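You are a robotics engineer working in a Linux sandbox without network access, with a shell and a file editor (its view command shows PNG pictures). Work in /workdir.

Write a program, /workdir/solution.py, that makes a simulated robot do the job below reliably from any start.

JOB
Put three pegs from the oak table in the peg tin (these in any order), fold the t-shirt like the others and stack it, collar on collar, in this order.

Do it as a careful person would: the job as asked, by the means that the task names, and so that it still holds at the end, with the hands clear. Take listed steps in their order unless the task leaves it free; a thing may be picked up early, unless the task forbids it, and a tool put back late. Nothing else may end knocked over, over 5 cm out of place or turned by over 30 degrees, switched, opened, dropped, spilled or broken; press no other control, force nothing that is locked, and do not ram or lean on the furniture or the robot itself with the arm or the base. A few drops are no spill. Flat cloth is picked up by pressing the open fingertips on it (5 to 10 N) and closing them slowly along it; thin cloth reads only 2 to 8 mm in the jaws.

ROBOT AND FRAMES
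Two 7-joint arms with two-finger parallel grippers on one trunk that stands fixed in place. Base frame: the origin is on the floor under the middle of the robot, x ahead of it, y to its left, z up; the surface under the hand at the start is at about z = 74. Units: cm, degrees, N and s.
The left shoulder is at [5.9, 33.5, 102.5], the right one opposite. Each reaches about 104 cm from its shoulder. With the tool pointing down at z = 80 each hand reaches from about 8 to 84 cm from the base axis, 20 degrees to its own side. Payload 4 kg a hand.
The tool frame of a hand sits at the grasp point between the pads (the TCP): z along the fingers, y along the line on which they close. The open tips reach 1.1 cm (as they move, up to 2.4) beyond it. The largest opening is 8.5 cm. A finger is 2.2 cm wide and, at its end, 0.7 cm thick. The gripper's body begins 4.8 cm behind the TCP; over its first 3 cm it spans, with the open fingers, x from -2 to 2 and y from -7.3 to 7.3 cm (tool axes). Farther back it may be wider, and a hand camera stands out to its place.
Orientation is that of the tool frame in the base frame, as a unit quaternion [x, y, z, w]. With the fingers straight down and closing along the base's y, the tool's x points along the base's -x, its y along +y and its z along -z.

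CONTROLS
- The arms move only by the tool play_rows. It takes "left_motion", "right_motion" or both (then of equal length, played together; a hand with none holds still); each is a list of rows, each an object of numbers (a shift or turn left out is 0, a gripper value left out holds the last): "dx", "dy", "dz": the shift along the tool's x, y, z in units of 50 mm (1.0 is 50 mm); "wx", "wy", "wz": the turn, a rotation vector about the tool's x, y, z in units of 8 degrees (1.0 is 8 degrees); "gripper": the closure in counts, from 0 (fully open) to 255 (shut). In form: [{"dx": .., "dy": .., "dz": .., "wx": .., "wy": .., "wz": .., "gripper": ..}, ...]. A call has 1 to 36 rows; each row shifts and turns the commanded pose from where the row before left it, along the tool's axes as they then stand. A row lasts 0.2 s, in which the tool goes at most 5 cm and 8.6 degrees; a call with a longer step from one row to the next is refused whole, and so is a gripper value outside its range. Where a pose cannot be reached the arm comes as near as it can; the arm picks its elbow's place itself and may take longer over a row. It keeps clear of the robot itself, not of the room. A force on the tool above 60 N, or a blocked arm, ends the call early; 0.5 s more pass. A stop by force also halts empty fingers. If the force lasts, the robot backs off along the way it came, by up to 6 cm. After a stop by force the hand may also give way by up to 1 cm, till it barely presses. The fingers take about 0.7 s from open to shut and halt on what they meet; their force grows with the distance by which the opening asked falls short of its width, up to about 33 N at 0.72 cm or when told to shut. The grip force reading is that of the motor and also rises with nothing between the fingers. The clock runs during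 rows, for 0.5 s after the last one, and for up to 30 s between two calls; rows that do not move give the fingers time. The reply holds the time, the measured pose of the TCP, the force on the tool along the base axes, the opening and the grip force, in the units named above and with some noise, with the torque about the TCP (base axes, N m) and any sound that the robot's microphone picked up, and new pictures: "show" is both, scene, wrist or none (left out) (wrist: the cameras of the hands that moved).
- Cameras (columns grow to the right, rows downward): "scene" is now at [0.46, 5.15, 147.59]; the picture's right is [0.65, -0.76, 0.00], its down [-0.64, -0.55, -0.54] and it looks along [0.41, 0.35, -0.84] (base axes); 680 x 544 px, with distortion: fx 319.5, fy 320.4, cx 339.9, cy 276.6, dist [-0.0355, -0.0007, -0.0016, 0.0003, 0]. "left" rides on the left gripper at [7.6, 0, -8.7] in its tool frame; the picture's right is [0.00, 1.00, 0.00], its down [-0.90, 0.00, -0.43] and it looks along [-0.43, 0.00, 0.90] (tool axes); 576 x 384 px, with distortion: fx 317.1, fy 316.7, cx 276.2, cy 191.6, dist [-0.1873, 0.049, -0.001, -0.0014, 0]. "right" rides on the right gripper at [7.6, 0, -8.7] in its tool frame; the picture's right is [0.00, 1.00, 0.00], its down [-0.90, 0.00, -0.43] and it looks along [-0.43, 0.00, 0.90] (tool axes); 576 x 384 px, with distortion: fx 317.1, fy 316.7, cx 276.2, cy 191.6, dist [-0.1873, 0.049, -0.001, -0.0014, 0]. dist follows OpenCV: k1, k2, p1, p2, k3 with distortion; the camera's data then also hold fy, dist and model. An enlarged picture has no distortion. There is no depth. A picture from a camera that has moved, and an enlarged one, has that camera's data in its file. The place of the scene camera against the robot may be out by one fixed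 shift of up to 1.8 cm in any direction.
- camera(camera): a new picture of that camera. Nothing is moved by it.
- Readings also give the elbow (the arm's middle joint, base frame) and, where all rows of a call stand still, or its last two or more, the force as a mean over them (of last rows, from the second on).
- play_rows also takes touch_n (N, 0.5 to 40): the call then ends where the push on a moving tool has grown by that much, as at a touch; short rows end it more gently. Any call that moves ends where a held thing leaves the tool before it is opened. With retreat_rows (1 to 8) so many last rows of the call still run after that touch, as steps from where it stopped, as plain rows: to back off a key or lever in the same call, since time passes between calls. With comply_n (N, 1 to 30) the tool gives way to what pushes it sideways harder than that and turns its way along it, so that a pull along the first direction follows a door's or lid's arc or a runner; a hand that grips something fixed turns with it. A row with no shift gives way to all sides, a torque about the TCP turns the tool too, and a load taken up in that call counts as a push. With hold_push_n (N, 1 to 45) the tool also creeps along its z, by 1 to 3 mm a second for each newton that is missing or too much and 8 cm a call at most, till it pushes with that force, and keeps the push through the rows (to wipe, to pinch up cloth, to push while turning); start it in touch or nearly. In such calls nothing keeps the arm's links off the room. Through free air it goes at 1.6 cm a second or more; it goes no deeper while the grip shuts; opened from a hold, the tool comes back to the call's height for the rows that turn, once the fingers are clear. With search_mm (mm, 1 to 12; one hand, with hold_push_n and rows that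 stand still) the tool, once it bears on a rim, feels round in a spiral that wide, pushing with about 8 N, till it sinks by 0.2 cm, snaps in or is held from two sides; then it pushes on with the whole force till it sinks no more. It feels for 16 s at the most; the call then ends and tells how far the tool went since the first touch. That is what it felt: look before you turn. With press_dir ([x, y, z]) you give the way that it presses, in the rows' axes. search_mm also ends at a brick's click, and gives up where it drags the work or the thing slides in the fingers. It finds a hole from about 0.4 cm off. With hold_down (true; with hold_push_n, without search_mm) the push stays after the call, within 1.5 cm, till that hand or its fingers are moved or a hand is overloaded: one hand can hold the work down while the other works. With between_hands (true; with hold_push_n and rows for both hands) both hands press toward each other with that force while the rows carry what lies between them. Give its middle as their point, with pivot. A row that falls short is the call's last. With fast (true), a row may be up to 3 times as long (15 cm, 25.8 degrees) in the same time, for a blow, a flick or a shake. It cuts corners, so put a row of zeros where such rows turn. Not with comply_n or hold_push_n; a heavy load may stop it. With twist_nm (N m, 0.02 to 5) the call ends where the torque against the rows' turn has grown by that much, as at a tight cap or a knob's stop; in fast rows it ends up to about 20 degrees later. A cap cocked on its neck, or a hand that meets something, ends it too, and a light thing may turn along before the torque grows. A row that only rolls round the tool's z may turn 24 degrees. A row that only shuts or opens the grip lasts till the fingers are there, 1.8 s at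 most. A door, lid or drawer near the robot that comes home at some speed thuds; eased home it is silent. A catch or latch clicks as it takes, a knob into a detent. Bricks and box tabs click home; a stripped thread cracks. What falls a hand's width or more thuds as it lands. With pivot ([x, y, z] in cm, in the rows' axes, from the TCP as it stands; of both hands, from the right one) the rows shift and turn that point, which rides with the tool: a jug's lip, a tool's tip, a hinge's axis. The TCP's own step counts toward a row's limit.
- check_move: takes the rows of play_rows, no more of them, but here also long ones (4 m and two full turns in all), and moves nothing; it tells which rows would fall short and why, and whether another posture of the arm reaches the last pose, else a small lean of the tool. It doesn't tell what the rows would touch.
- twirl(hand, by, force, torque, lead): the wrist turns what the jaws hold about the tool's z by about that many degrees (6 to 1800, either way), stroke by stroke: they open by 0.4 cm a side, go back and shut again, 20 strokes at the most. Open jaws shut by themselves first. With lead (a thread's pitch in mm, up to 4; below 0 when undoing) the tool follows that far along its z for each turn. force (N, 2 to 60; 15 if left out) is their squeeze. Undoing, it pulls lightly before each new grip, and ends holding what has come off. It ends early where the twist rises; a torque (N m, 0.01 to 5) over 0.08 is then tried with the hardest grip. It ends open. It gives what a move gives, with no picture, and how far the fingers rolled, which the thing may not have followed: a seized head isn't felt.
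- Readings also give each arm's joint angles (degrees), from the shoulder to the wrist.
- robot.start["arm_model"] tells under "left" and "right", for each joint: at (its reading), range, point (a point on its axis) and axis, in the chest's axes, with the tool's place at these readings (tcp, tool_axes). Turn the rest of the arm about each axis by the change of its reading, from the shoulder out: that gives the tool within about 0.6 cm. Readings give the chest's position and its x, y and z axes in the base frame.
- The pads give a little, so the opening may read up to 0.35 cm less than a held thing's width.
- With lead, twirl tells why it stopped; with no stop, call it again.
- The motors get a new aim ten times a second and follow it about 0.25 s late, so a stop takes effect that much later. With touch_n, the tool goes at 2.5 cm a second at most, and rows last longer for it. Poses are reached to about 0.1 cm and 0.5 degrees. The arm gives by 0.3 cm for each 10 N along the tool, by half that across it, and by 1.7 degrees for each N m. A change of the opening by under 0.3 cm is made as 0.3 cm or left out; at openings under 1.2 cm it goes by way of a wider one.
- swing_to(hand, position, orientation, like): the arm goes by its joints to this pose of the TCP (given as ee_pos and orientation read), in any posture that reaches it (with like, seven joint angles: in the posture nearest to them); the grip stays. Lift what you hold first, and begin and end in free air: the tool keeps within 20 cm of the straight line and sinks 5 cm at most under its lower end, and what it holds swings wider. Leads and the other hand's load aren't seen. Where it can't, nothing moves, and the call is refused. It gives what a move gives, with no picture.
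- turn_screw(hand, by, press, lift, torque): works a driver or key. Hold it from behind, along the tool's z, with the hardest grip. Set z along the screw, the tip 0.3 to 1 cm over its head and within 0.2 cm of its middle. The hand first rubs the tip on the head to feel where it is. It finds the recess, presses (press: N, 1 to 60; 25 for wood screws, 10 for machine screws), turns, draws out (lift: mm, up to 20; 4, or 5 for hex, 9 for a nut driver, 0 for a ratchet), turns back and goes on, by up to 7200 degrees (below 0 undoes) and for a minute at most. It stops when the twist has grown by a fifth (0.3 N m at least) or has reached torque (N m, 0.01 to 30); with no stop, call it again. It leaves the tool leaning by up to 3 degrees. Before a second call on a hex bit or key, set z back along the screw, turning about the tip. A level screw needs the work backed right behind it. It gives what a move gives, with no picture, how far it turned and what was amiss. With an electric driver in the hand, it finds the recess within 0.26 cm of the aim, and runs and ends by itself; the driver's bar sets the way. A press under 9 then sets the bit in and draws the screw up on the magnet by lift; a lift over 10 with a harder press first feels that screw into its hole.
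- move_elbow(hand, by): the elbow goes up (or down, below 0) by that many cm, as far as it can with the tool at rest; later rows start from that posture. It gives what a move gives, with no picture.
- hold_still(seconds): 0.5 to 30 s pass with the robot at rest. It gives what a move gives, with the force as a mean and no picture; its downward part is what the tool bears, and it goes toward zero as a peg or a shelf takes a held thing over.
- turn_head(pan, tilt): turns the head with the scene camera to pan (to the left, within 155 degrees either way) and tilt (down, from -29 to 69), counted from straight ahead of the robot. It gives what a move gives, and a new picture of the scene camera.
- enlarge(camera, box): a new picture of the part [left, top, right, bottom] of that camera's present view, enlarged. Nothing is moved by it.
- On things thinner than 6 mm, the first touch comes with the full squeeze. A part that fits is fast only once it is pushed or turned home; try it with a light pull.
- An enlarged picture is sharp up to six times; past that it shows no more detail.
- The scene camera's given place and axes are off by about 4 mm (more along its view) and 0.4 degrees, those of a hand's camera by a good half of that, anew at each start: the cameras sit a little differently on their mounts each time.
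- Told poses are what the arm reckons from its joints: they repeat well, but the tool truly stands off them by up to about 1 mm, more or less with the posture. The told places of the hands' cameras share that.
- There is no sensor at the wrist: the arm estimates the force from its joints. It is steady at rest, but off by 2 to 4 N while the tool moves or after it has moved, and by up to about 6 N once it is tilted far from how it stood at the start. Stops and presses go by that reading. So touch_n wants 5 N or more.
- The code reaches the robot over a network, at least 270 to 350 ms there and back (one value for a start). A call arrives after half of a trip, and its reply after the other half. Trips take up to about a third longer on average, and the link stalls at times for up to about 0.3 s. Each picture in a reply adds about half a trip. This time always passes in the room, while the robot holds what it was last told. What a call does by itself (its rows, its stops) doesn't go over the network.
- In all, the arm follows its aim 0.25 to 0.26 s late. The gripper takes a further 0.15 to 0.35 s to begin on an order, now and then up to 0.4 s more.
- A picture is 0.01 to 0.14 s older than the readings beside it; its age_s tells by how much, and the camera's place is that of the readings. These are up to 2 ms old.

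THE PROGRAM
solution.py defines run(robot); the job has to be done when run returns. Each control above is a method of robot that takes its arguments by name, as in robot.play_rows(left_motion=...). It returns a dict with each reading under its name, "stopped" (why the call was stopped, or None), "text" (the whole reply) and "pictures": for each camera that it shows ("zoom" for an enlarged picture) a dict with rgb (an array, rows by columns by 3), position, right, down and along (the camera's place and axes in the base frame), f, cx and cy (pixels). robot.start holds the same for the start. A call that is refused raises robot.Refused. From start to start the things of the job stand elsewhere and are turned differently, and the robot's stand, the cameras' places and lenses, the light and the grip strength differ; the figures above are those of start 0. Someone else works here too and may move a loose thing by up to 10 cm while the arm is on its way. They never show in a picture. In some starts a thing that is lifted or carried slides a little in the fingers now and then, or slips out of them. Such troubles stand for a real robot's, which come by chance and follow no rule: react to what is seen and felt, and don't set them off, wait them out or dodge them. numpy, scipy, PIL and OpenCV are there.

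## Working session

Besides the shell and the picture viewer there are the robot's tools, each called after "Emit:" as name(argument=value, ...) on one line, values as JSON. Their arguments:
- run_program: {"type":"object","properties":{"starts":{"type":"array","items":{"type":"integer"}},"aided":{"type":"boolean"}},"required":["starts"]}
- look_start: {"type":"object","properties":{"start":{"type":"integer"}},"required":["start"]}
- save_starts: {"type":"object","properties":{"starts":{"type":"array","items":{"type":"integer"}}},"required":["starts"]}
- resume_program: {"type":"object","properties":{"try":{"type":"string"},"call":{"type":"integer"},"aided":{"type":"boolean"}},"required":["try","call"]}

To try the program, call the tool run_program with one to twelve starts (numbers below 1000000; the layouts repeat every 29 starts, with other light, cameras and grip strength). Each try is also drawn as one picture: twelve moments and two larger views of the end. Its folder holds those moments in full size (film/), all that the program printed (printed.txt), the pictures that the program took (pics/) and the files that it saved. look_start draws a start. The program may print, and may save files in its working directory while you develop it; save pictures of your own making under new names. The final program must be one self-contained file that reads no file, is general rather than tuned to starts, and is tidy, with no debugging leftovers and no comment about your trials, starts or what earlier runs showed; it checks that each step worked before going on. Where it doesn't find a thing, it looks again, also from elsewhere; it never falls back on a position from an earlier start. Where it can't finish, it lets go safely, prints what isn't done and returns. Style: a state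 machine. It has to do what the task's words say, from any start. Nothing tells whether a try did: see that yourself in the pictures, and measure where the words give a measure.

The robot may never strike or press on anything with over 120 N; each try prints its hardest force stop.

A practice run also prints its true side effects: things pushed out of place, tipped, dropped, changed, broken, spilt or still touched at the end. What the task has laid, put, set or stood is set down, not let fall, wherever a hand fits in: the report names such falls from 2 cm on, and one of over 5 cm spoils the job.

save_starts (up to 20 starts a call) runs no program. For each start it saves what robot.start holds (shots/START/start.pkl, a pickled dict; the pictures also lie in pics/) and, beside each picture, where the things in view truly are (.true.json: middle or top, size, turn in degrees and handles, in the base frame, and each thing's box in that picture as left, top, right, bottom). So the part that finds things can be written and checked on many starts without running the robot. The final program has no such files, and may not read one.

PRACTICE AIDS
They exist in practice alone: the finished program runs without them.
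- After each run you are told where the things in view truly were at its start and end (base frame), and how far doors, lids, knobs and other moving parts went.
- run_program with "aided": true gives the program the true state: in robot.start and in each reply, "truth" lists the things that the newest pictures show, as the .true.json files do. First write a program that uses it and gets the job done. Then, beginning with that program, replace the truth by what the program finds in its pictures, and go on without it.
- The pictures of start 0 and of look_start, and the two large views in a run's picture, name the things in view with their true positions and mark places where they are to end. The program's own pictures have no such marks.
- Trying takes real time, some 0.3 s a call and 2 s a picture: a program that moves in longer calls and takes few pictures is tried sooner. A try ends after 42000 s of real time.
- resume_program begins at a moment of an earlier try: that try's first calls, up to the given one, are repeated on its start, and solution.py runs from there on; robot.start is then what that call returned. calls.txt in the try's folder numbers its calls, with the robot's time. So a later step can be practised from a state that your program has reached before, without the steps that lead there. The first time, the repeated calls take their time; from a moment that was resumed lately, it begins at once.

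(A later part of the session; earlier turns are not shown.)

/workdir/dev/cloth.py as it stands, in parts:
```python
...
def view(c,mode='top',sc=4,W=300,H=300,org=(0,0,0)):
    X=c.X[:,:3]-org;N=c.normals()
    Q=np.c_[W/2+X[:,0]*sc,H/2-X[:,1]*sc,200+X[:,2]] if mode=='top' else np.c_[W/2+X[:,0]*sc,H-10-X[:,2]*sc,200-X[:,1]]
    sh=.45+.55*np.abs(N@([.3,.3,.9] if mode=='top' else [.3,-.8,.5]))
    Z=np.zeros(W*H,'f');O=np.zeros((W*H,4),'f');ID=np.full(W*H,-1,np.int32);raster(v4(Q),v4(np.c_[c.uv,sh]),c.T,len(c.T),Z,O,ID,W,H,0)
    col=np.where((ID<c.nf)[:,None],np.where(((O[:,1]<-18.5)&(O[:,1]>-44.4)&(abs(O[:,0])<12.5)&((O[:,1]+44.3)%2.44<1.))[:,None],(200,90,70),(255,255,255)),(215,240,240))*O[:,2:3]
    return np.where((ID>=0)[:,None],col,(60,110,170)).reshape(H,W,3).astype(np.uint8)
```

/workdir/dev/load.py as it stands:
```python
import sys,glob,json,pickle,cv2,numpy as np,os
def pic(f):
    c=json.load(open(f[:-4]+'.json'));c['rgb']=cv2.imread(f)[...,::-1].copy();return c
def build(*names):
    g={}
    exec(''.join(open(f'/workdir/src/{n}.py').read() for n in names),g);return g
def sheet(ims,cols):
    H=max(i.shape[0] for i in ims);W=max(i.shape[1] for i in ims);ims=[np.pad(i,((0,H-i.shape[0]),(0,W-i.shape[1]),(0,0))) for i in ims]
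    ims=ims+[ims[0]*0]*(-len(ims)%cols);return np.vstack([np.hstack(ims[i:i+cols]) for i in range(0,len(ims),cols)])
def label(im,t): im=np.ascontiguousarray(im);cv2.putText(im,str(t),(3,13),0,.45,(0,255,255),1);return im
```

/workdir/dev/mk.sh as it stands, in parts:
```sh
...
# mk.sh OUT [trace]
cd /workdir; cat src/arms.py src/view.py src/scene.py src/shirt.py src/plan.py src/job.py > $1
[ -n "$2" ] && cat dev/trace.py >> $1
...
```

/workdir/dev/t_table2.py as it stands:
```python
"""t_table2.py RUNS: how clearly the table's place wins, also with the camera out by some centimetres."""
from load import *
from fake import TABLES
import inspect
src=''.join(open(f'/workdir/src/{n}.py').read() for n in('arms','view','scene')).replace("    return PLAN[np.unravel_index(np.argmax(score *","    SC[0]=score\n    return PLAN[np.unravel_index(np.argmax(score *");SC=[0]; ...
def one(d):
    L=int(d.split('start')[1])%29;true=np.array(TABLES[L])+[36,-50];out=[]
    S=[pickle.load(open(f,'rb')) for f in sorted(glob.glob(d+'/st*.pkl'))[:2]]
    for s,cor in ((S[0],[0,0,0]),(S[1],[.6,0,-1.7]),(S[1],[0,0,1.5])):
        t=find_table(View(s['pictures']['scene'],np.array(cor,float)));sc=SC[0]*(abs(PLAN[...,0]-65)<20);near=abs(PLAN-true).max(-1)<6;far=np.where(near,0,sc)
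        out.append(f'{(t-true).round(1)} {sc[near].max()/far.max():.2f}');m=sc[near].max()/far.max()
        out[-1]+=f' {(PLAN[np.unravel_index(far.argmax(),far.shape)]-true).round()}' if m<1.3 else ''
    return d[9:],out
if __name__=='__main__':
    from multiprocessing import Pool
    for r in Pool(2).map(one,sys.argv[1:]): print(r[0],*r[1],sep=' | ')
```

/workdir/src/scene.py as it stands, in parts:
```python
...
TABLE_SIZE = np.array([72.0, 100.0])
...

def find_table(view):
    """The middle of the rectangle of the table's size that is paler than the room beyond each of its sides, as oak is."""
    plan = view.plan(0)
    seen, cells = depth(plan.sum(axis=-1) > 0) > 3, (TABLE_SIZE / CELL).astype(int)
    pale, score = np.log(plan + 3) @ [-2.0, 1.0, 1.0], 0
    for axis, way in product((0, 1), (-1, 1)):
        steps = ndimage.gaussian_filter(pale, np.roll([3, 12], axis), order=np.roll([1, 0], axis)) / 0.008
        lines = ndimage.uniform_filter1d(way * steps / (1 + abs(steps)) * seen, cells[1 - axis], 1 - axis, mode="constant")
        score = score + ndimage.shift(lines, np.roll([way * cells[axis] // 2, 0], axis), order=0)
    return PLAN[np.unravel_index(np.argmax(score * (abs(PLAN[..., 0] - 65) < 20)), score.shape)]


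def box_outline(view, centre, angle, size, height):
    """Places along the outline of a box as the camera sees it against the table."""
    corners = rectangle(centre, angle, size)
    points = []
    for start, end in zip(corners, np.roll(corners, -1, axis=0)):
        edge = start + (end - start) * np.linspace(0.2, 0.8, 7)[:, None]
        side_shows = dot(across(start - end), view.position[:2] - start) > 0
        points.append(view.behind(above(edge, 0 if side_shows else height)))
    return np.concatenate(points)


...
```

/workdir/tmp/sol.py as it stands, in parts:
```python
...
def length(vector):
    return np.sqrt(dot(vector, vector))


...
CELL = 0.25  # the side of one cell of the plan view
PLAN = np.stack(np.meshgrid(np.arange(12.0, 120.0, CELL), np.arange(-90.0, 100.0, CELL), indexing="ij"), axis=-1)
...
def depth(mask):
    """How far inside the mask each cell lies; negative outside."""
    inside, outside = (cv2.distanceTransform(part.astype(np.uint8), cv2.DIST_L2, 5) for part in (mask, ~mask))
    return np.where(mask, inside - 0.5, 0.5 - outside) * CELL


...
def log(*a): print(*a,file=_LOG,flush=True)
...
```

```bash
cd /workdir; export OMP_NUM_THREADS=1 OPENBLAS_NUM_THREADS=1
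python - <<'E'
s=open('src/scene.py').read()
a=s.index('def find_table');b=s.index('def box_outline')
s=s[:a]+'''def find_table(view):
    """The middle of the rectangle of the table's size that is paler than the room beyond each of its sides, as oak is."""
    plan, cells = view.plan(0), (TABLE_SIZE / CELL).astype(int)
    seen, pale = plan.sum(axis=-1) > 0, np.log(plan + 3) @ [-2.0, 1.0, 1.0]
    pale -= np.median(pale[seen & (length(PLAN - [60, 0]) < 35)])
    wood = depth(seen & (pale < 0.8)) > 2
    score = 2 * ndimage.uniform_filter(seen * np.clip(1 + pale / 0.3, 0, 1), cells, mode="constant")
    for axis, way in product((0, 1), (-1, 1)):
        steps = ndimage.gaussian_filter(pale, np.roll([3, 12], axis), order=np.roll([1, 0], axis)) / 0.008
        lines = ndimage.uniform_filter1d(way * steps / (1 + abs(steps)) * wood, cells[1 - axis], 1 - axis, mode="constant")
        lines = ndimage.gaussian_filter1d(ndimage.maximum_filter1d(lines, 9, axis), 4, axis)
        score = score + ndimage.shift(lines, np.roll([way * cells[axis] // 2, 0], axis), order=0)
    return PLAN[np.unravel_index(np.argmax(score * (abs(PLAN[..., 0] - 65) < 20)), score.shape)]


'''+s[b:]
open('src/scene.py','w').write(s)
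E
sed -i 's/{sc\[near\].max()\/far.max():.2f}/{sc[near].max()-far.max():.2f}/; s/m=sc\[near\].max()\/far.max()/m=sc[near].max()-far.max()/; s/if m<1.3 else/if m<.4 else/' dev/t_table2.py; python dev/t_table2.py runs/012_* runs/013_* runs/014_* runs/015_*
```

```text
start12 | [0.8 1. ] 0.65 | [0.2 1.2] 0.46 | [1.8 0.8] 0.50
start14 | [ 0.2 -0.5] 0.63 | [-0.2  0. ] 0.54 | [ 1.2 -0.5] 0.49
start15 | [0.8 1. ] 0.89 | [0.2 1.2] 0.67 | [2.  0.8] 0.69
start21 | [0.8 0. ] 0.48 | [0.5 0.5] 0.40 | [ 1.5 -0.5] 0.45
start25 | [1.  0.5] 0.68 | [0.8 0.8] 0.56 | [2.2 0.2] 0.63
start8 | [1.2 0.8] 0.93 | [0.2 1. ] 0.77 | [2.8 1. ] 0.57
start29 | [1.2 1.5] 1.07 | [0.8 0.8] 0.85 | [2.5 1.5] 0.77
start32 | [-0.2 -1.2] 0.71 | [-0.8 -1.5] 0.67 | [ 1.2 -0.8] 0.73
start36 | [1.5 2.2] 0.74 | [1.  2.5] 0.63 | [2.8 1.8] 0.59
start41 | [-0.5  0.5] 0.55 | [-1.2  0.8] 0.43 | [0.2 0. ] 0.36 [ 0. 12.]
start43 | [1.8 0.5] 0.66 | [1.  0.8] 0.65 | [2.8 0.2] 0.52
start48 | [ 3.5 -0.5] 0.58 | [ 2.8 -0.5] 0.82 | [ 4.5 -1.2] 0.12 [ 6. -1.]
start41 | [-0.5  0.5] 0.55 | [-1.2  1. ] 0.38 [-1. 10.] | [0.2 0. ] 0.35 [ 0. 12.]
start48 | [ 3.5 -0.5] 0.58 | [ 2.8 -0.5] 0.82 | [ 4.5 -1. ] 0.13 [ 6. -1.]
start58 | [0.8 0. ] 0.76 | [ 0.  -0.8] 0.86 | [2.2 0. ] 0.48
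start59 | [1.  2.2] 0.38 [1. 6.] | [0.2 2.8] 0.82 | [2.2 0.5] 0.26 [2. 6.]
start60 | [ 0.8 -2. ] 0.63 | [-0.2 -0.8] 0.79 | [ 1.5 -2.5] 0.47
start62 | [1.5 0.8] 1.03 | [0.8 0.8] 0.79 | [2.8 0.8] 0.70
start63 | [3.2 0.2] 0.60 | [2.2 0.2] 0.93 | [3.8 0.2] 0.26 [6. 0.]
start64 | [ 1.5 -1.2] 1.01 | [ 0.5 -1. ] 0.94 | [ 2.8 -1.5] 0.64
start67 | [1.  0.5] 0.96 | [0.5 0.8] 0.82 | [2.2 0. ] 0.66
start68 | [ 1.5 -1.8] 1.02 | [ 0.5 -1.5] 0.67 | [ 2.8 -2. ] 0.93
start69 | [1.2 2.8] 0.88 | [0.2 2.8] 0.62 | [2.5 2.8] 0.64
start71 | [0.8 0.5] 0.65 | [0.2 0.8] 0.67 | [1.8 0. ] 0.56
start110 | [0.5 0.5] 1.19 | [-0.2 -0.2] 0.80 | [1.5 0.2] 1.19
start116 | [1.  0.8] 1.04 | [ 0.  -0.2] 0.94 | [1.5 1. ] 1.01
start74 | [ 0.  -1.5] 0.75 | [-0.5 -1.2] 0.62 | [ 1.2 -1.8] 0.59
start75 | [1.8 0.8] 0.75 | [1.2 1.2] 0.89 | [3.2 1. ] 0.42
start76 | [-1. -1.] 1.08 | [-1.5 -1. ] 1.17 | [-0.2 -0.5] 0.72
start78 | [-0.5 -1. ] 0.79 | [-1.  -0.5] 0.70 | [ 0.8 -1.5] 0.69
start80 | [-0.5  0.8] 1.15 | [-1.5  0.8] 0.84 | [0.8 0.8] 0.87
start81 | [ 1.8 -0.2] 1.20 | [ 0.5 -0.2] 0.87 | [3.  0.2] 0.91
start82 | [2.5 1.5] 0.55 | [1.8 2. ] 0.65 | [3.5 1.2] 0.39 [6. 2.]
start84 | [2.  0.5] 0.83 | [ 1.2 -0.5] 0.72 | [3.  0.8] 0.65
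start85 | [1.8 2.8] 0.77 | [1.2 3. ] 0.41 | [3. 3.] 0.75
start86 | [1. 0.] 1.19 | [0.  0.2] 0.72 | [2.2 0.2] 0.81
```

```bash
cd /workdir; ls; wc -l src/*.py; cat dev/mk.sh
```

```text
__pycache__
dev
old4
old5
pics
runs
shots
solution.py
src
start0
tmp
  301 src/arms.py
  490 src/job.py
  239 src/plan.py
  185 src/scene.py
  105 src/shirt.py
  109 src/view.py
 1429 total
#!/bin/bash
# mk.sh OUT [trace]
cd /workdir; cat src/arms.py src/view.py src/scene.py src/shirt.py src/plan.py src/job.py > $1
[ -n "$2" ] && cat dev/trace.py >> $1
exit 0
```

```bash
cd /workdir; cat src/job.py
```

```text
# ---------------------------------------------------------------- the job

TWO_LAYERS, FOUR_LAYERS = 0.2, 0.52  # the least that the jaws read with so many layers of the cloth in them
PUSH, ARM_STIFFNESS = 7.0, 33.0
MOST_STEPS, MOST_PINCHES = 70, 30
# A corner of the pattern: where it is pinched, a place out beyond it, and how far from there it is still that corner.
Corner = namedtuple("Corner", "pinch beyond leeway")
HEM = {side: Corner(np.array([1.7, 15.6 * side]), np.array([-3, 20.3 * side]), 7) for side in (1, -1)}
SLEEVE = {side: Corner(np.array([36.5, 24 * side]), np.array([39.5, 30.5 * side]), 18) for side in (1, -1)}
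# The pairs of corners to hang the shirt by, each with a cost: the hem tends to roll up, the shoulders to flop over.
EDGES = ((SLEEVE[1], HEM[1], 0), (SLEEVE[-1], HEM[-1], 0), (HEM[1], HEM[-1], 2), (SLEEVE[1], SLEEVE[-1], 4))


def raised(postures, height):
    """The postures drawn back till the lowest corners of the fingertips are at a height."""
    return {hand: p._replace(tip=p.tip + p.pointing * (height + 1.1 * length(p.pointing[:2])) / p.pointing[2]) for hand, p in postures.items()}


def shortfall(opening):
    """How much less far the fingers reach at an opening than when they are nearly shut."""
    return np.interp(opening, [4, 5, 6, 7, 8.5], [0, 0.15, 0.35, 0.62, 1.15])


class Job(Arms):
    """A state machine: each state is a method that does one step, or checks the last, and returns the next state."""

    def __init__(self, robot):
        super().__init__(robot)
        self.head = self.scene = self.table = self.tin = self.pile = self.room = None
        self.correction = np.zeros(3)
        self.pegs_in, self.peg_searches, self.not_pegs, self.hidden_pegs = 0, 0, [], []
        self.holding, self.last_lay, self.second_side, self.target = (), None, None, None
        self.pinches = self.misses = self.pairs = self.hangs = self.tin_misses = 0
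        self.stacked = False

    def run(self):
        state, troubles = self.survey, 0
        for _ in range(MOST_STEPS):
            if state is None or troubles > 6 or self.pinches >= MOST_PINCHES and state != self.check_stack:
                break
            try:
                state, troubles = state(), 0
            except Trouble as trouble:
                print(f"{state.__name__}: {trouble}")
                state, troubles = self.recover(state), troubles + 1
        with suppress(Trouble):
            self.park()
        if self.pegs_in < 3:
            print(f"Not done: only {self.pegs_in} of the three pegs are in the tin.")
        if not self.stacked:
            print("Not done: the t-shirt is not folded neatly on the pile.")

    # ---- looking

    def zoom(self, points, margin):
        pixels = View(self.head, self.correction).pixels(points)
        size = self.head["rgb"].shape[1::-1]
        box = np.clip([pixels.min(axis=0) - margin, pixels.max(axis=0) + margin], 0, size)
        return View(self.call("enlarge", camera="scene", box=box.round().astype(int).ravel().tolist())["pictures"]["zoom"], self.correction)

    def turn_head(self, place):
        tilt = np.degrees(np.arctan2(73, length(place) - 10))
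        self.head = self.call("turn_head", pan=float(bearing(place)), tilt=float(tilt))["pictures"]["scene"]

    def look(self):
        """Take the hands out of the way and see how everything lies now."""
        self.park()
        self.scene = Scene(self.zoom(above(rectangle(self.table, 0.0, TABLE_SIZE), 0), 12), self.table)
        self.note_tin(self.scene.tin())
        self.pile = self.scene.pile(self.pile) or self.pile
        if self.tin is None or self.pile is None:
            raise Trouble("the tin or the pile is not in sight")
        self.room = make_room(self.scene.top, self.pile, self.tin)

    def note_tin(self, tin):
        """Keep the tin's new place, with its ends named as before."""
        if tin is not None:
            self.tin = tin if self.tin is None else Place(tin.centre, self.tin.angle + wrap(tin.angle - self.tin.angle, 180))

    def loose_cloth(self):
        self.look()
        return pieces(self.scene.white & (depth(self.scene.covered(self.pile, PILE_SIZE + 2, PILE_HEIGHT)) < -1), 100)

    def shirt(self, height):
        loose = self.loose_cloth()
        if not loose:
            raise Trouble("the shirt is not in sight")
        return Shirt(self.scene, loose[0], height, self.room.hands < 1.5)

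    def wrist_view(self, hand):
        return View(self.call("camera", camera=hand)["pictures"][hand])

    def look_down(self, place, height):
        """Take a hand's camera over a place. Tells which hand that is."""
        ways = {hand: outward(hand, place) for hand in HANDS}
        postures = {hand: hold_posture(hand, above(place - 0.35 * height * heading(way), height), way, wish=aim(way, 24)) for hand, way in ways.items()}
        hand = min(HANDS, key=lambda name: postures[name].cost + length(place - SHOULDER[name][:2]) / 50)
        self.park()
        self.move(self.arcs({hand: postures[hand]}, 8.5) + [{hand: postures[hand]}], 1.5)
        return hand

    def survey(self):
        """Find the table, and turn the head to it."""
        for hand in HANDS:
            self.reset(hand)
        for pan in (0.0, 25.0, -25.0):
            self.turn_head(60 * heading(pan))
            self.turn_head(find_table(View(self.head)))
            self.table = find_table(View(self.head))
            scene = Scene(View(self.head), self.table)
            if scene.tin() and scene.pile():
                break
        self.look()
        return self.calibrate

    def calibrate(self):
        """Find where the head's camera truly is from where it sees the fingertips."""
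        eye, places = self.scene.view.position, PLAN[::8, ::8][depth(self.scene.bare())[::8, ::8] > 6.5]
        tips = eye + (above(places, 0) - eye) * (1 - 15 / (eye[2] - TABLE))
        unclear = [peg.centre for peg in self.visible_pegs()] + [self.scene.view.behind(self.tip(hand)) for hand in HANDS]
        goals = {}
        for hand in HANDS:
            ways = bearing(places) - 80 * SIDE[hand]
            costs = effort(hand, tips, aim(ways, 30), ways) + length(places - self.table - [0, 30 * SIDE[hand]]) / 20
            costs += sum(over(length(places - place), 15, 11) for place in unclear)
            best = np.argmin(costs + sum(over(length(tips - goal.tip), 35, 22) for goal in goals.values()))
            goals[hand] = Posture(tips[best], aim(ways[best], 30), ways[best])
        self.move(self.arcs(goals, 0.0) + [goals], 1.5)
        rays = [fingertip_ray(self.zoom(self.tip(hand)[None], 56), self.tip(hand), self.axes(hand)) for hand in HANDS]
        sideways = np.concatenate([np.eye(3) - np.outer(ray, ray) for ray in rays] + [0.05 * np.eye(3)])
        misses = np.concatenate([sideways[3 * index:][:3] @ (self.tip(hand) - eye) for index, hand in enumerate(HANDS)] + [np.zeros(3)])
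        shift = np.linalg.lstsq(sideways, misses, rcond=None)[0]
        if length(shift) > 4 or length(sideways @ shift - misses) > 0.6:
            raise Trouble("the fingertips were not seen where they could be")
        self.correction = self.correction + shift
        self.table = find_table(View(self.head, self.correction))
        return self.move_peg

    # ---- pegs

    def visible_pegs(self):
        found = find_pegs(self.scene.view, self.scene.bare(), 0.11)
        return [peg for peg in found if sum(length(peg.centre - place) < 3 for place in self.not_pegs) < 2]

    def slot(self):
        return Place(self.tin.centre + (-2.1, 2.1, 0)[self.pegs_in] * heading(self.tin.angle + 90), self.tin.angle)

    def peg_goal(self, peg):
        """The tin or, where no one hand reaches both, a place on the way at which the other hand takes the peg over."""
        if carry_cost(peg_carries(peg, self.slot(), 28)) < OUT_OF_REACH:
            return self.slot(), True
        places = PLAN[::20, ::20][depth(self.scene.bare())[::20, ::20] > 7]
        index, angles = grid(np.arange(len(places)), np.arange(0.0, 180, 30))
        stops = Place(places[index], angles)
        best = np.argmin(carry_cost(peg_carries(peg, stops, 50)) + carry_cost(peg_carries(stops, self.slot(), 28)))
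        return Place(stops.centre[best], angles[best]), False

    def pegs_below(self, hand, place):
        """The pegs that a hand's camera shows near a place."""
        view = self.wrist_view(hand)
        return find_pegs(view, (self.scene.bare() | Scene(view, self.table).bare()) & (length(PLAN - place) < 14), 0.18)

    def move_peg(self):
        self.look()
        pegs, self.hidden_pegs = self.hidden_pegs + self.visible_pegs(), []
        if self.pegs_in == 3 or not pegs and self.peg_searches >= 2:
            return self.unfold
        if not pegs:
            return self.search_pegs
        goal, home = self.peg_goal(pegs[0])
        hand, pick, put = best_carry(peg_carries(pegs[0], goal, 28 if home else 50))
        self.move(self.arcs({hand: pick._replace(tip=pick.tip + 15 * UP)}, 5.0), 1.5)
        near = [peg for peg in self.pegs_below(hand, pegs[0].centre) if length(peg.centre - pegs[0].centre) < 3]
        if not near:
            self.not_pegs.append(pegs[0].centre)
            raise Trouble("the hand's camera shows no peg there")
        _, pick, put = best_carry({hand: peg_carries(near[0], goal, 28 if home else 50)[hand]})
        there = self.way(hand, pick, put)
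        self.take_peg(hand, pick)
        try:
            self.move(there)
            self.put_peg(hand, self.over_tin(hand, put) if home else put)
        except Trouble:
            if self.opening(hand) > 0.7:
                self.move(self.way(hand, self.posture(hand), pick))
                self.put_peg(hand, pick)
            raise
        self.pegs_in += home
        return self.move_peg

    def way(self, hand, start, end):
        cloth = np.any([np.zeros_like(self.scene.top), *pieces(self.scene.white, 60)], axis=0)
        heap = cloth & ~self.scene.covered(self.pile, PILE_SIZE + 4, PILE_HEIGHT)
        heights = np.maximum(np.interp(depth(heap), [-7, -3, 3], [5.5, 9, 16]), 8.5 * (depth(cloth | self.scene.tin_mask) > -8))
        return peg_way(hand, start, end, np.minimum(depth(self.scene.top) + 1, -depth(cloth)), heights)

    def take_peg(self, hand, pick):
        down = pick._replace(tip=pick.tip + 1.1 * length(pick.pointing[:2]) * UP)
        self.move([{hand: down._replace(tip=down.tip + rise * UP)} for rise in (7, 2.5)])
        if self.move([{hand: down}], 0.2, touch_n=12) and self.tip(hand)[2] > down.tip[2] + 0.6:
            raise Trouble("a finger came down on something")
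        self.grip([hand], 0)
        if not 0.7 < self.opening(hand) < 2.3:
            self.let_go([hand])
            raise Trouble("the jaws missed the peg")

    def over_tin(self, hand, put):
        """The posture over the peg's place in the tin, as the hand's camera finds it or, failing that twice, the head's."""
        for _ in range(3):
            before, tin = self.slot(), tin_below(self.wrist_view(hand), self.tin)
            if tin is None:
                break
            self.note_tin(tin)
            yaw = put.yaw + self.tin.angle - before.angle
            put = Posture(above(self.slot().centre, 0), Rotation.from_euler("z", yaw - put.yaw, degrees=True).apply(put.pointing), yaw)
            if length(self.slot().centre - before.centre) < 2.5:
                return put
            self.move([{hand: put._replace(tip=above(put.tip, 9))}])
        self.tin_misses += 1
        if self.tin_misses < 2:
            raise Trouble("the tin is not under the hand")
        return put

    def put_peg(self, hand, put):
        self.move([{hand: put._replace(tip=above(put.tip, height))} for height in (7.5, 6)])
        self.move([{hand: put._replace(tip=above(put.tip, -0.2))}], 0.15, touch_n=7)
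        if self.opening(hand) < 0.7 or self.tip(hand)[2] > TABLE + 4.2:
            raise Trouble("the peg did not come down in its place")
        self.grip([hand], 2.6)
        self.move([{hand: put._replace(tip=above(put.tip, 8))}])

    def search_pegs(self):
        """Look with a hand's camera at the places that the heap, the pile and the tin hide from the head."""
        self.peg_searches += 1
        for thing in [*pieces(self.scene.white, 100), self.scene.tin_mask]:
            for place in sorted(PLAN[thing], key=length)[-1:]:
                self.hidden_pegs = self.pegs_below(self.look_down(place, 22), place)[:1]
                if self.hidden_pegs:
                    self.peg_searches -= 1
                    return self.move_peg
        return self.move_peg

    # ---- handling cloth

    def pinch(self, grip, thickness, opening=PINCH_OPENING, least=TWO_LAYERS, tries=2):
        """Take the cloth at a grip's places. A hand whose jaws then read less than `least` tries again."""
        self.pinches += 1
        self.move(self.arcs({hand: p._replace(tip=p.tip + 15 * UP) for hand, p in grip.postures.items()}, opening), 1.5)
        self.move([raised(grip.postures, 6), raised(grip.postures, thickness)])
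        weak = grip.postures
        for attempt in range(tries):
            self.press(weak, opening)
            self.shut(weak, opening, attempt > 0)
            weak = {hand: posture for hand, posture in weak.items() if self.opening(hand) < least}
            if not weak:
                self.holding, self.misses, self.last_lay = tuple(grip.postures), 0, None
                return
            self.move([{hand: p._replace(opening=opening) for hand, p in raised(weak, rise).items()} for rise in (0.3, 0.5, 0.7, 0.9, thickness)])
        self.let_go(tuple(grip.postures))
        self.misses += 1
        raise Trouble("a pinch took too little cloth")

    def press(self, postures, opening):
        """Press the open fingertips on the cloth."""
        free = {hand: self.now[hand + "_contact_force"][2] for hand in postures}
        self.move([raised(postures, -shortfall(opening))], 0.15)
        for _ in range(3):
            lacks = {hand: PUSH - (self.now[hand + "_contact_force"][2] - free[hand]) for hand in postures}
            if all(-8 < lack < 3.5 for lack in lacks.values()):
                break
            self.call("play_rows", **{hand + "_motion": [{"dz": lack / ARM_STIFFNESS / 5}] for hand, lack in lacks.items()})

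    def shut(self, hands, opening, patient):
        """Close the fingertips slowly along the cloth, and rise as they grow longer. Rows that do not stir wait for the fingers."""
        step, stir, waits = (1.0, 0.0, 0) if patient else (0.67, 0.02, 3)
        widths = np.maximum(opening - step * np.arange(1, opening / step + 1 + waits), 0)
        rises = shortfall(np.minimum(widths + 2.5 * step, opening)) - shortfall(np.minimum(widths + 1.5 * step, opening))
        rows = [{"gripper": closure(width), "dz": -rise / 5, "dx": stir * (-1) ** index} for index, (width, rise) in enumerate(zip(widths, rises))]
        self.call("play_rows", **{hand + "_motion": rows for hand in hands})

    def let_go(self, hands, stations=()):
        """Follow the stations, open the fingers at the last and back them out."""
        last = stations[-1] if stations else {hand: self.posture(hand) for hand in hands}
        out = [{hand: p._replace(tip=p.tip - back * p.pointing + rise * UP, opening=RELEASE_OPENING) for hand, p in last.items()}
               for back, rise in ((0, 0.1), (0, 0.2), (0, 0.3), (0, 0.4), (3.5, 0.4), (4, 4.5))]
        self.move([*stations, *out])
        self.holding = ()

    def lay(self, plan, taut=0.0):
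        """Take the pinched cloth along a planned way. At its top the hands part, till the cloth is taut or `taut` long."""
        grip, stops = plan.grip, plan.stops
        if len(stops) == 6:
            self.move([station(grip, *stop) for stop in stops[:3]], 1.5)
            if taut > grip.span + 1:
                felt = self.move([station(grip._replace(span=taut), *stops[2])], 0.3, touch_n=5)
                grip = grip._replace(span=length(self.tip("left") - self.tip("right")) - 1.0 * felt)
            stops = stops[3:]
        stations = [station(grip, *stop) for stop in stops[:-2]] + [station(grip, *stop, trailing(plan.back)) for stop in stops[-2:]]
        for hand, posture in stations[-1].items():
            lowest = abs(tool_axes(posture).as_matrix()[2, :2]) @ [1.1, RELEASE_OPENING / 2 + 0.7]
            stations[-1][hand] = posture._replace(tip=posture.tip + max(lowest - 0.6, 0) * UP)
        try:
            self.let_go(self.holding, stations)
        except Trouble:
            if max(length(self.tip(hand) - posture.tip) for hand, posture in stations[-1].items()) > 8:
                raise
            self.let_go(self.holding, stations[-1:])
        self.last_lay = plan._replace(grip=grip)

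    def hold_at(self, shirt, end, margin=1.9):
        """Where to pinch the cloth by a place on its edge: farther in after each miss."""
        return shirt.inside(end, margin + 0.7 * self.misses)

    # ---- spreading the shirt

    def unfold(self):
        """Choose the next move toward a shirt that lies flat with its front up and one side folded under."""
        shirt = self.shirt(0.4)
        if self.pegs_in < 3 and self.visible_pegs():
            return self.move_peg
        if shirt.place and self.hangs < 6:
            if shirt.face_up and self.fold_first_side(shirt):
                return self.fold_second_side
            if self.lay_by_edge(shirt):
                return self.unfold
        self.hangs = 0
        if self.last_lay is None or self.pairs >= 4 or self.misses > 1 or not self.lay_by_pair(shirt):
            self.lay_by_end(shirt)
        return self.unfold

    def lay_by_end(self, shirt):
        """Hang the shirt from one end: what hangs lowest is then a corner."""
        reachable = (grips(self.hold_at(shirt, end), shirt.centre, 45, [(hand,) for hand in HANDS]) for end in shirt.ends())
        plan = cheapest_plan(plan_cone(grip, self.room) for grip in next(filter(None, reachable), []))
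        if plan is None:
            raise Trouble("the shirt is out of reach")
        self.pinch(plan.grip, 1.6)
        self.lay(plan)
        self.pairs = 0

    def lay_by_pair(self, shirt):
        """Hang the shirt between an end that was held and the one that hung lowest. Tells whether it could."""
        back, aside, one_hand = heading(self.last_lay.back), heading(self.last_lay.stops[-1][1]), len(self.last_lay.grip.postures) == 1
        for way in (0,) if one_hand else (1, -1) if self.pairs == 1 else (-1, 1):
            held = shirt.extreme(way * aside - 0.6 * back)
            lowest = shirt.ring[length(shirt.ring - held).argmax()] if one_hand else shirt.extreme(back)
            options = grips(self.hold_at(shirt, held), self.hold_at(shirt, lowest), 45) if length(held - lowest) > 24 else []
            plan = cheapest_plan(plan_pair(grip._replace(span=grip.span + 4), self.room) for grip in options)
            if plan:
                self.pinch(plan.grip, 1.8)
                self.lay(plan._replace(grip=plan.grip._replace(span=plan.grip.span - 5)), plan.grip.span + 6)
                self.pairs += 1
                return True
        return False

    def lay_by_edge(self, shirt):
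        """Hang the shirt by two neighbouring corners and lay it out front up. Tells whether it could."""
        options = []
        for *corners, cost in EDGES:
            ends = np.array([corner.pinch for corner in corners])
            first, second = places = np.array([self.hold_at(shirt, end, 1.6) for end in shirt.at([corner.beyond for corner in corners])])
            cost += 2 * over(length(places - shirt.at(ends)) / [corner.leeway for corner in corners], 0.4, 1).sum()
            if self.last_lay and length(places.mean(axis=0) - self.last_lay.stops[-1][0]) < 8:
                cost += 2
            trail = np.sign(dot(across(first - second), shirt.centre - first)) * (1 if shirt.face_up else -1)
            options += [(cost, grip, ends, trail) for grip in grips(first, second, 45) if cost < 12 and grip.span > 24]
        best, taut = None, 0
        for cost, grip, ends, trail in sorted(options, key=lambda option: option[0] + total(option[1].postures)):
            if best is None or cost + total(grip.postures) + 1.5 < best.cost:
                plan = plan_edge(grip, self.room, self.pile, ends, trail)
                if best is None or plan.cost + cost < best.cost:
                    best, taut = plan._replace(cost=plan.cost + cost), length(ends[0] - ends[1]) + 1.5
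        if best:
            self.pinch(best.grip, 1.4)
            self.lay(best, taut)
            self.hangs += 1
        return best is not None

    # ---- folding

    def fold_grips(self, shoulder, hem):
        """The grips on a fold line, a little in from its ends."""
        inward = unit(shoulder - hem) * (1 + 0.3 * self.misses)
        return grips(shoulder - 2.3 * inward, hem + 1.9 * inward, 25)

    def fold_first_side(self, shirt):
        """Fold one side under, and lay the shirt where the rest can be done. Tells whether it could."""
        lines = {side: shirt.fold_line(side) for side in (1, -1)}
        plans = [(plan_first_side(grip, self.room, self.pile, side), side) for side, line in lines.items() if line for grip in self.fold_grips(*line)]
        plan, side = min(plans, key=lambda option: option[0].cost, default=(None, 0))
        if plan is None or plan.cost > 7 + 1.5 * self.hangs:
            return False
        self.pinch(plan.grip, 1.2)
        self.lay(plan, length(np.subtract(*fold_pinches(side))) + 2.5)
        self.hangs, self.second_side = self.hangs + 1, -side
        return True

    def folded_edges(self, shirt):
        """Where the cloth's two long edges lie, station by station from the hem to the shoulder."""
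        middle, angle, _ = self.last_lay.stops[-1]
        line = placed(np.linspace([-18, 0], [17, 0], 15), middle + 9 * heading(self.last_lay.back), angle)
        if sample(shirt.field, line).min() < 1:
            raise Trouble("the shirt does not lie where it was laid")
        return np.array([shirt.crossing(point, heading(self.last_lay.back)) for point in line]).transpose(1, 0, 2)

    def fold_second_side(self):
        shirt, inward = self.shirt(1.0), heading(self.last_lay.back)
        hem, shoulder, crooked = straight(self.folded_edges(shirt)[0])
        even = shirt.place and shirt.face_up and shirt.fold_line(self.second_side)
        if crooked > 1.8 or not even:
            raise Trouble("the first side fold is not straight, or the rest is not flat")
        shoulder, hem = shoulder + (FOLD_WIDTH - 0.4 - FOLD_TAPER) * inward, hem + (FOLD_WIDTH - 0.4) * inward
        along = unit(shoulder - hem)
        uneven = dot(even[0] - shoulder, across(along)) * dot(across(along), inward)
        if abs(uneven) > 2.4:
            raise Trouble(f"the collar would lie {abs(uneven):.1f} cm from the middle")
        hem, shoulder = shirt.crossing((shoulder + hem) / 2 + np.clip(0.6 * uneven, -1, 1) * inward, along)
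        plan = cheapest_plan(tuck(grip._replace(span=grip.span + 1), bearing(along) + 90 * np.sign(dot(across(along), -inward)))
                             for grip in self.fold_grips(shoulder, hem))
        if plan is None:
            raise Trouble("the second side is out of reach")
        self.pinch(plan.grip, 1.2)
        self.lay(plan)
        return self.fold_onto_pile

    def fold_onto_pile(self):
        shirt = self.shirt(1.2)
        edges = self.folded_edges(shirt)
        hem, shoulder, crooked = straight(edges.mean(axis=0))
        widths, along = length(edges[0] - edges[1]), unit(shoulder - hem)
        if crooked > 1.5 or abs(np.median(widths) - FOLDED_SIZE[1]) > 2.2 or widths.max() > FOLDED_SIZE[1] + 3.2:
            raise Trouble(f"the strip is {widths.min():.1f} to {widths.max():.1f} cm wide")
        ends = shirt.crossing((hem + shoulder) / 2, along)[0], shirt.extreme(along)
        sides = shirt.crossing(hem + (dot(np.mean(ends, axis=0) - hem, along) - 0.6) * along, across(along))
        self.target = self.pile_from_above().pile_below(self.pile) or self.pile
        self.park()
        plan = cheapest_plan(stack(stack_grip(sides.mean(axis=0), bearing(along), self.target, length(sides[1] - sides[0]), flips), self.target)
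                             for flips in product(([0.0], [180.0]), repeat=2))
        if total(plan.grip.postures) > 2 * OUT_OF_REACH:
            raise Trouble("the strip is out of reach")
        self.pinch(plan.grip, 2.2, WIDE_OPENING, FOUR_LAYERS, 4)
        self.lay(plan)
        return self.check_stack

    def pile_from_above(self):
        """What a hand's camera shows over the pile, without the rows of the picture that hold the fingers."""
        hand = self.look_down(self.pile.centre, 35)
        view = self.wrist_view(hand)
        view.rgb[int(view.pixels(self.tip(hand))[1]) - 10:] = 0
        return Scene(view, self.table)

    def check_stack(self):
        overhang = self.pile_from_above().overhang(self.target)
        if overhang > 2.7:
            print(f"The shirt stands out past the pile by {overhang:.1f} cm.")
            return None
        self.stacked = True
        return None

    # ---- troubles

    def recover(self, state):
        """Put down what the hands still hold, and choose the state to go on from."""
        if not self.holding:
            return state if 0 < self.misses < 3 or state not in (self.fold_second_side, self.fold_onto_pile) else self.unfold
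        self.pairs = self.hangs = 0
        with suppress(Trouble):
            self.lay_by_one_hand()
        if self.holding:
            self.grip(self.holding, RELEASE_OPENING)
            self.holding = ()
        return self.unfold

    def lay_by_one_hand(self):
        """Lay the hanging shirt out with the hand that holds it best, once the other one is out of the way."""
        hand = max(self.holding, key=lambda name: (self.opening(name) > 0.08, name == "left"))
        if self.opening(hand) < 0.08 or self.tip(hand)[2] < TABLE + 8:
            return
        for other in set(self.holding) - {hand}:
            self.grip([other], RELEASE_OPENING)
            self.move(self.arcs({other: self.parking(other)}), 1.5)
        now, self.holding = self.posture(hand), (hand,)
        plan = plan_cone(Grip({hand: now}, now.tip[:2], now.yaw, 0.0), self.room)
        self.lay(plan._replace(stops=plan.stops[1:2] + plan.stops[1:]))


def run(robot):
    Job(robot).run()
```

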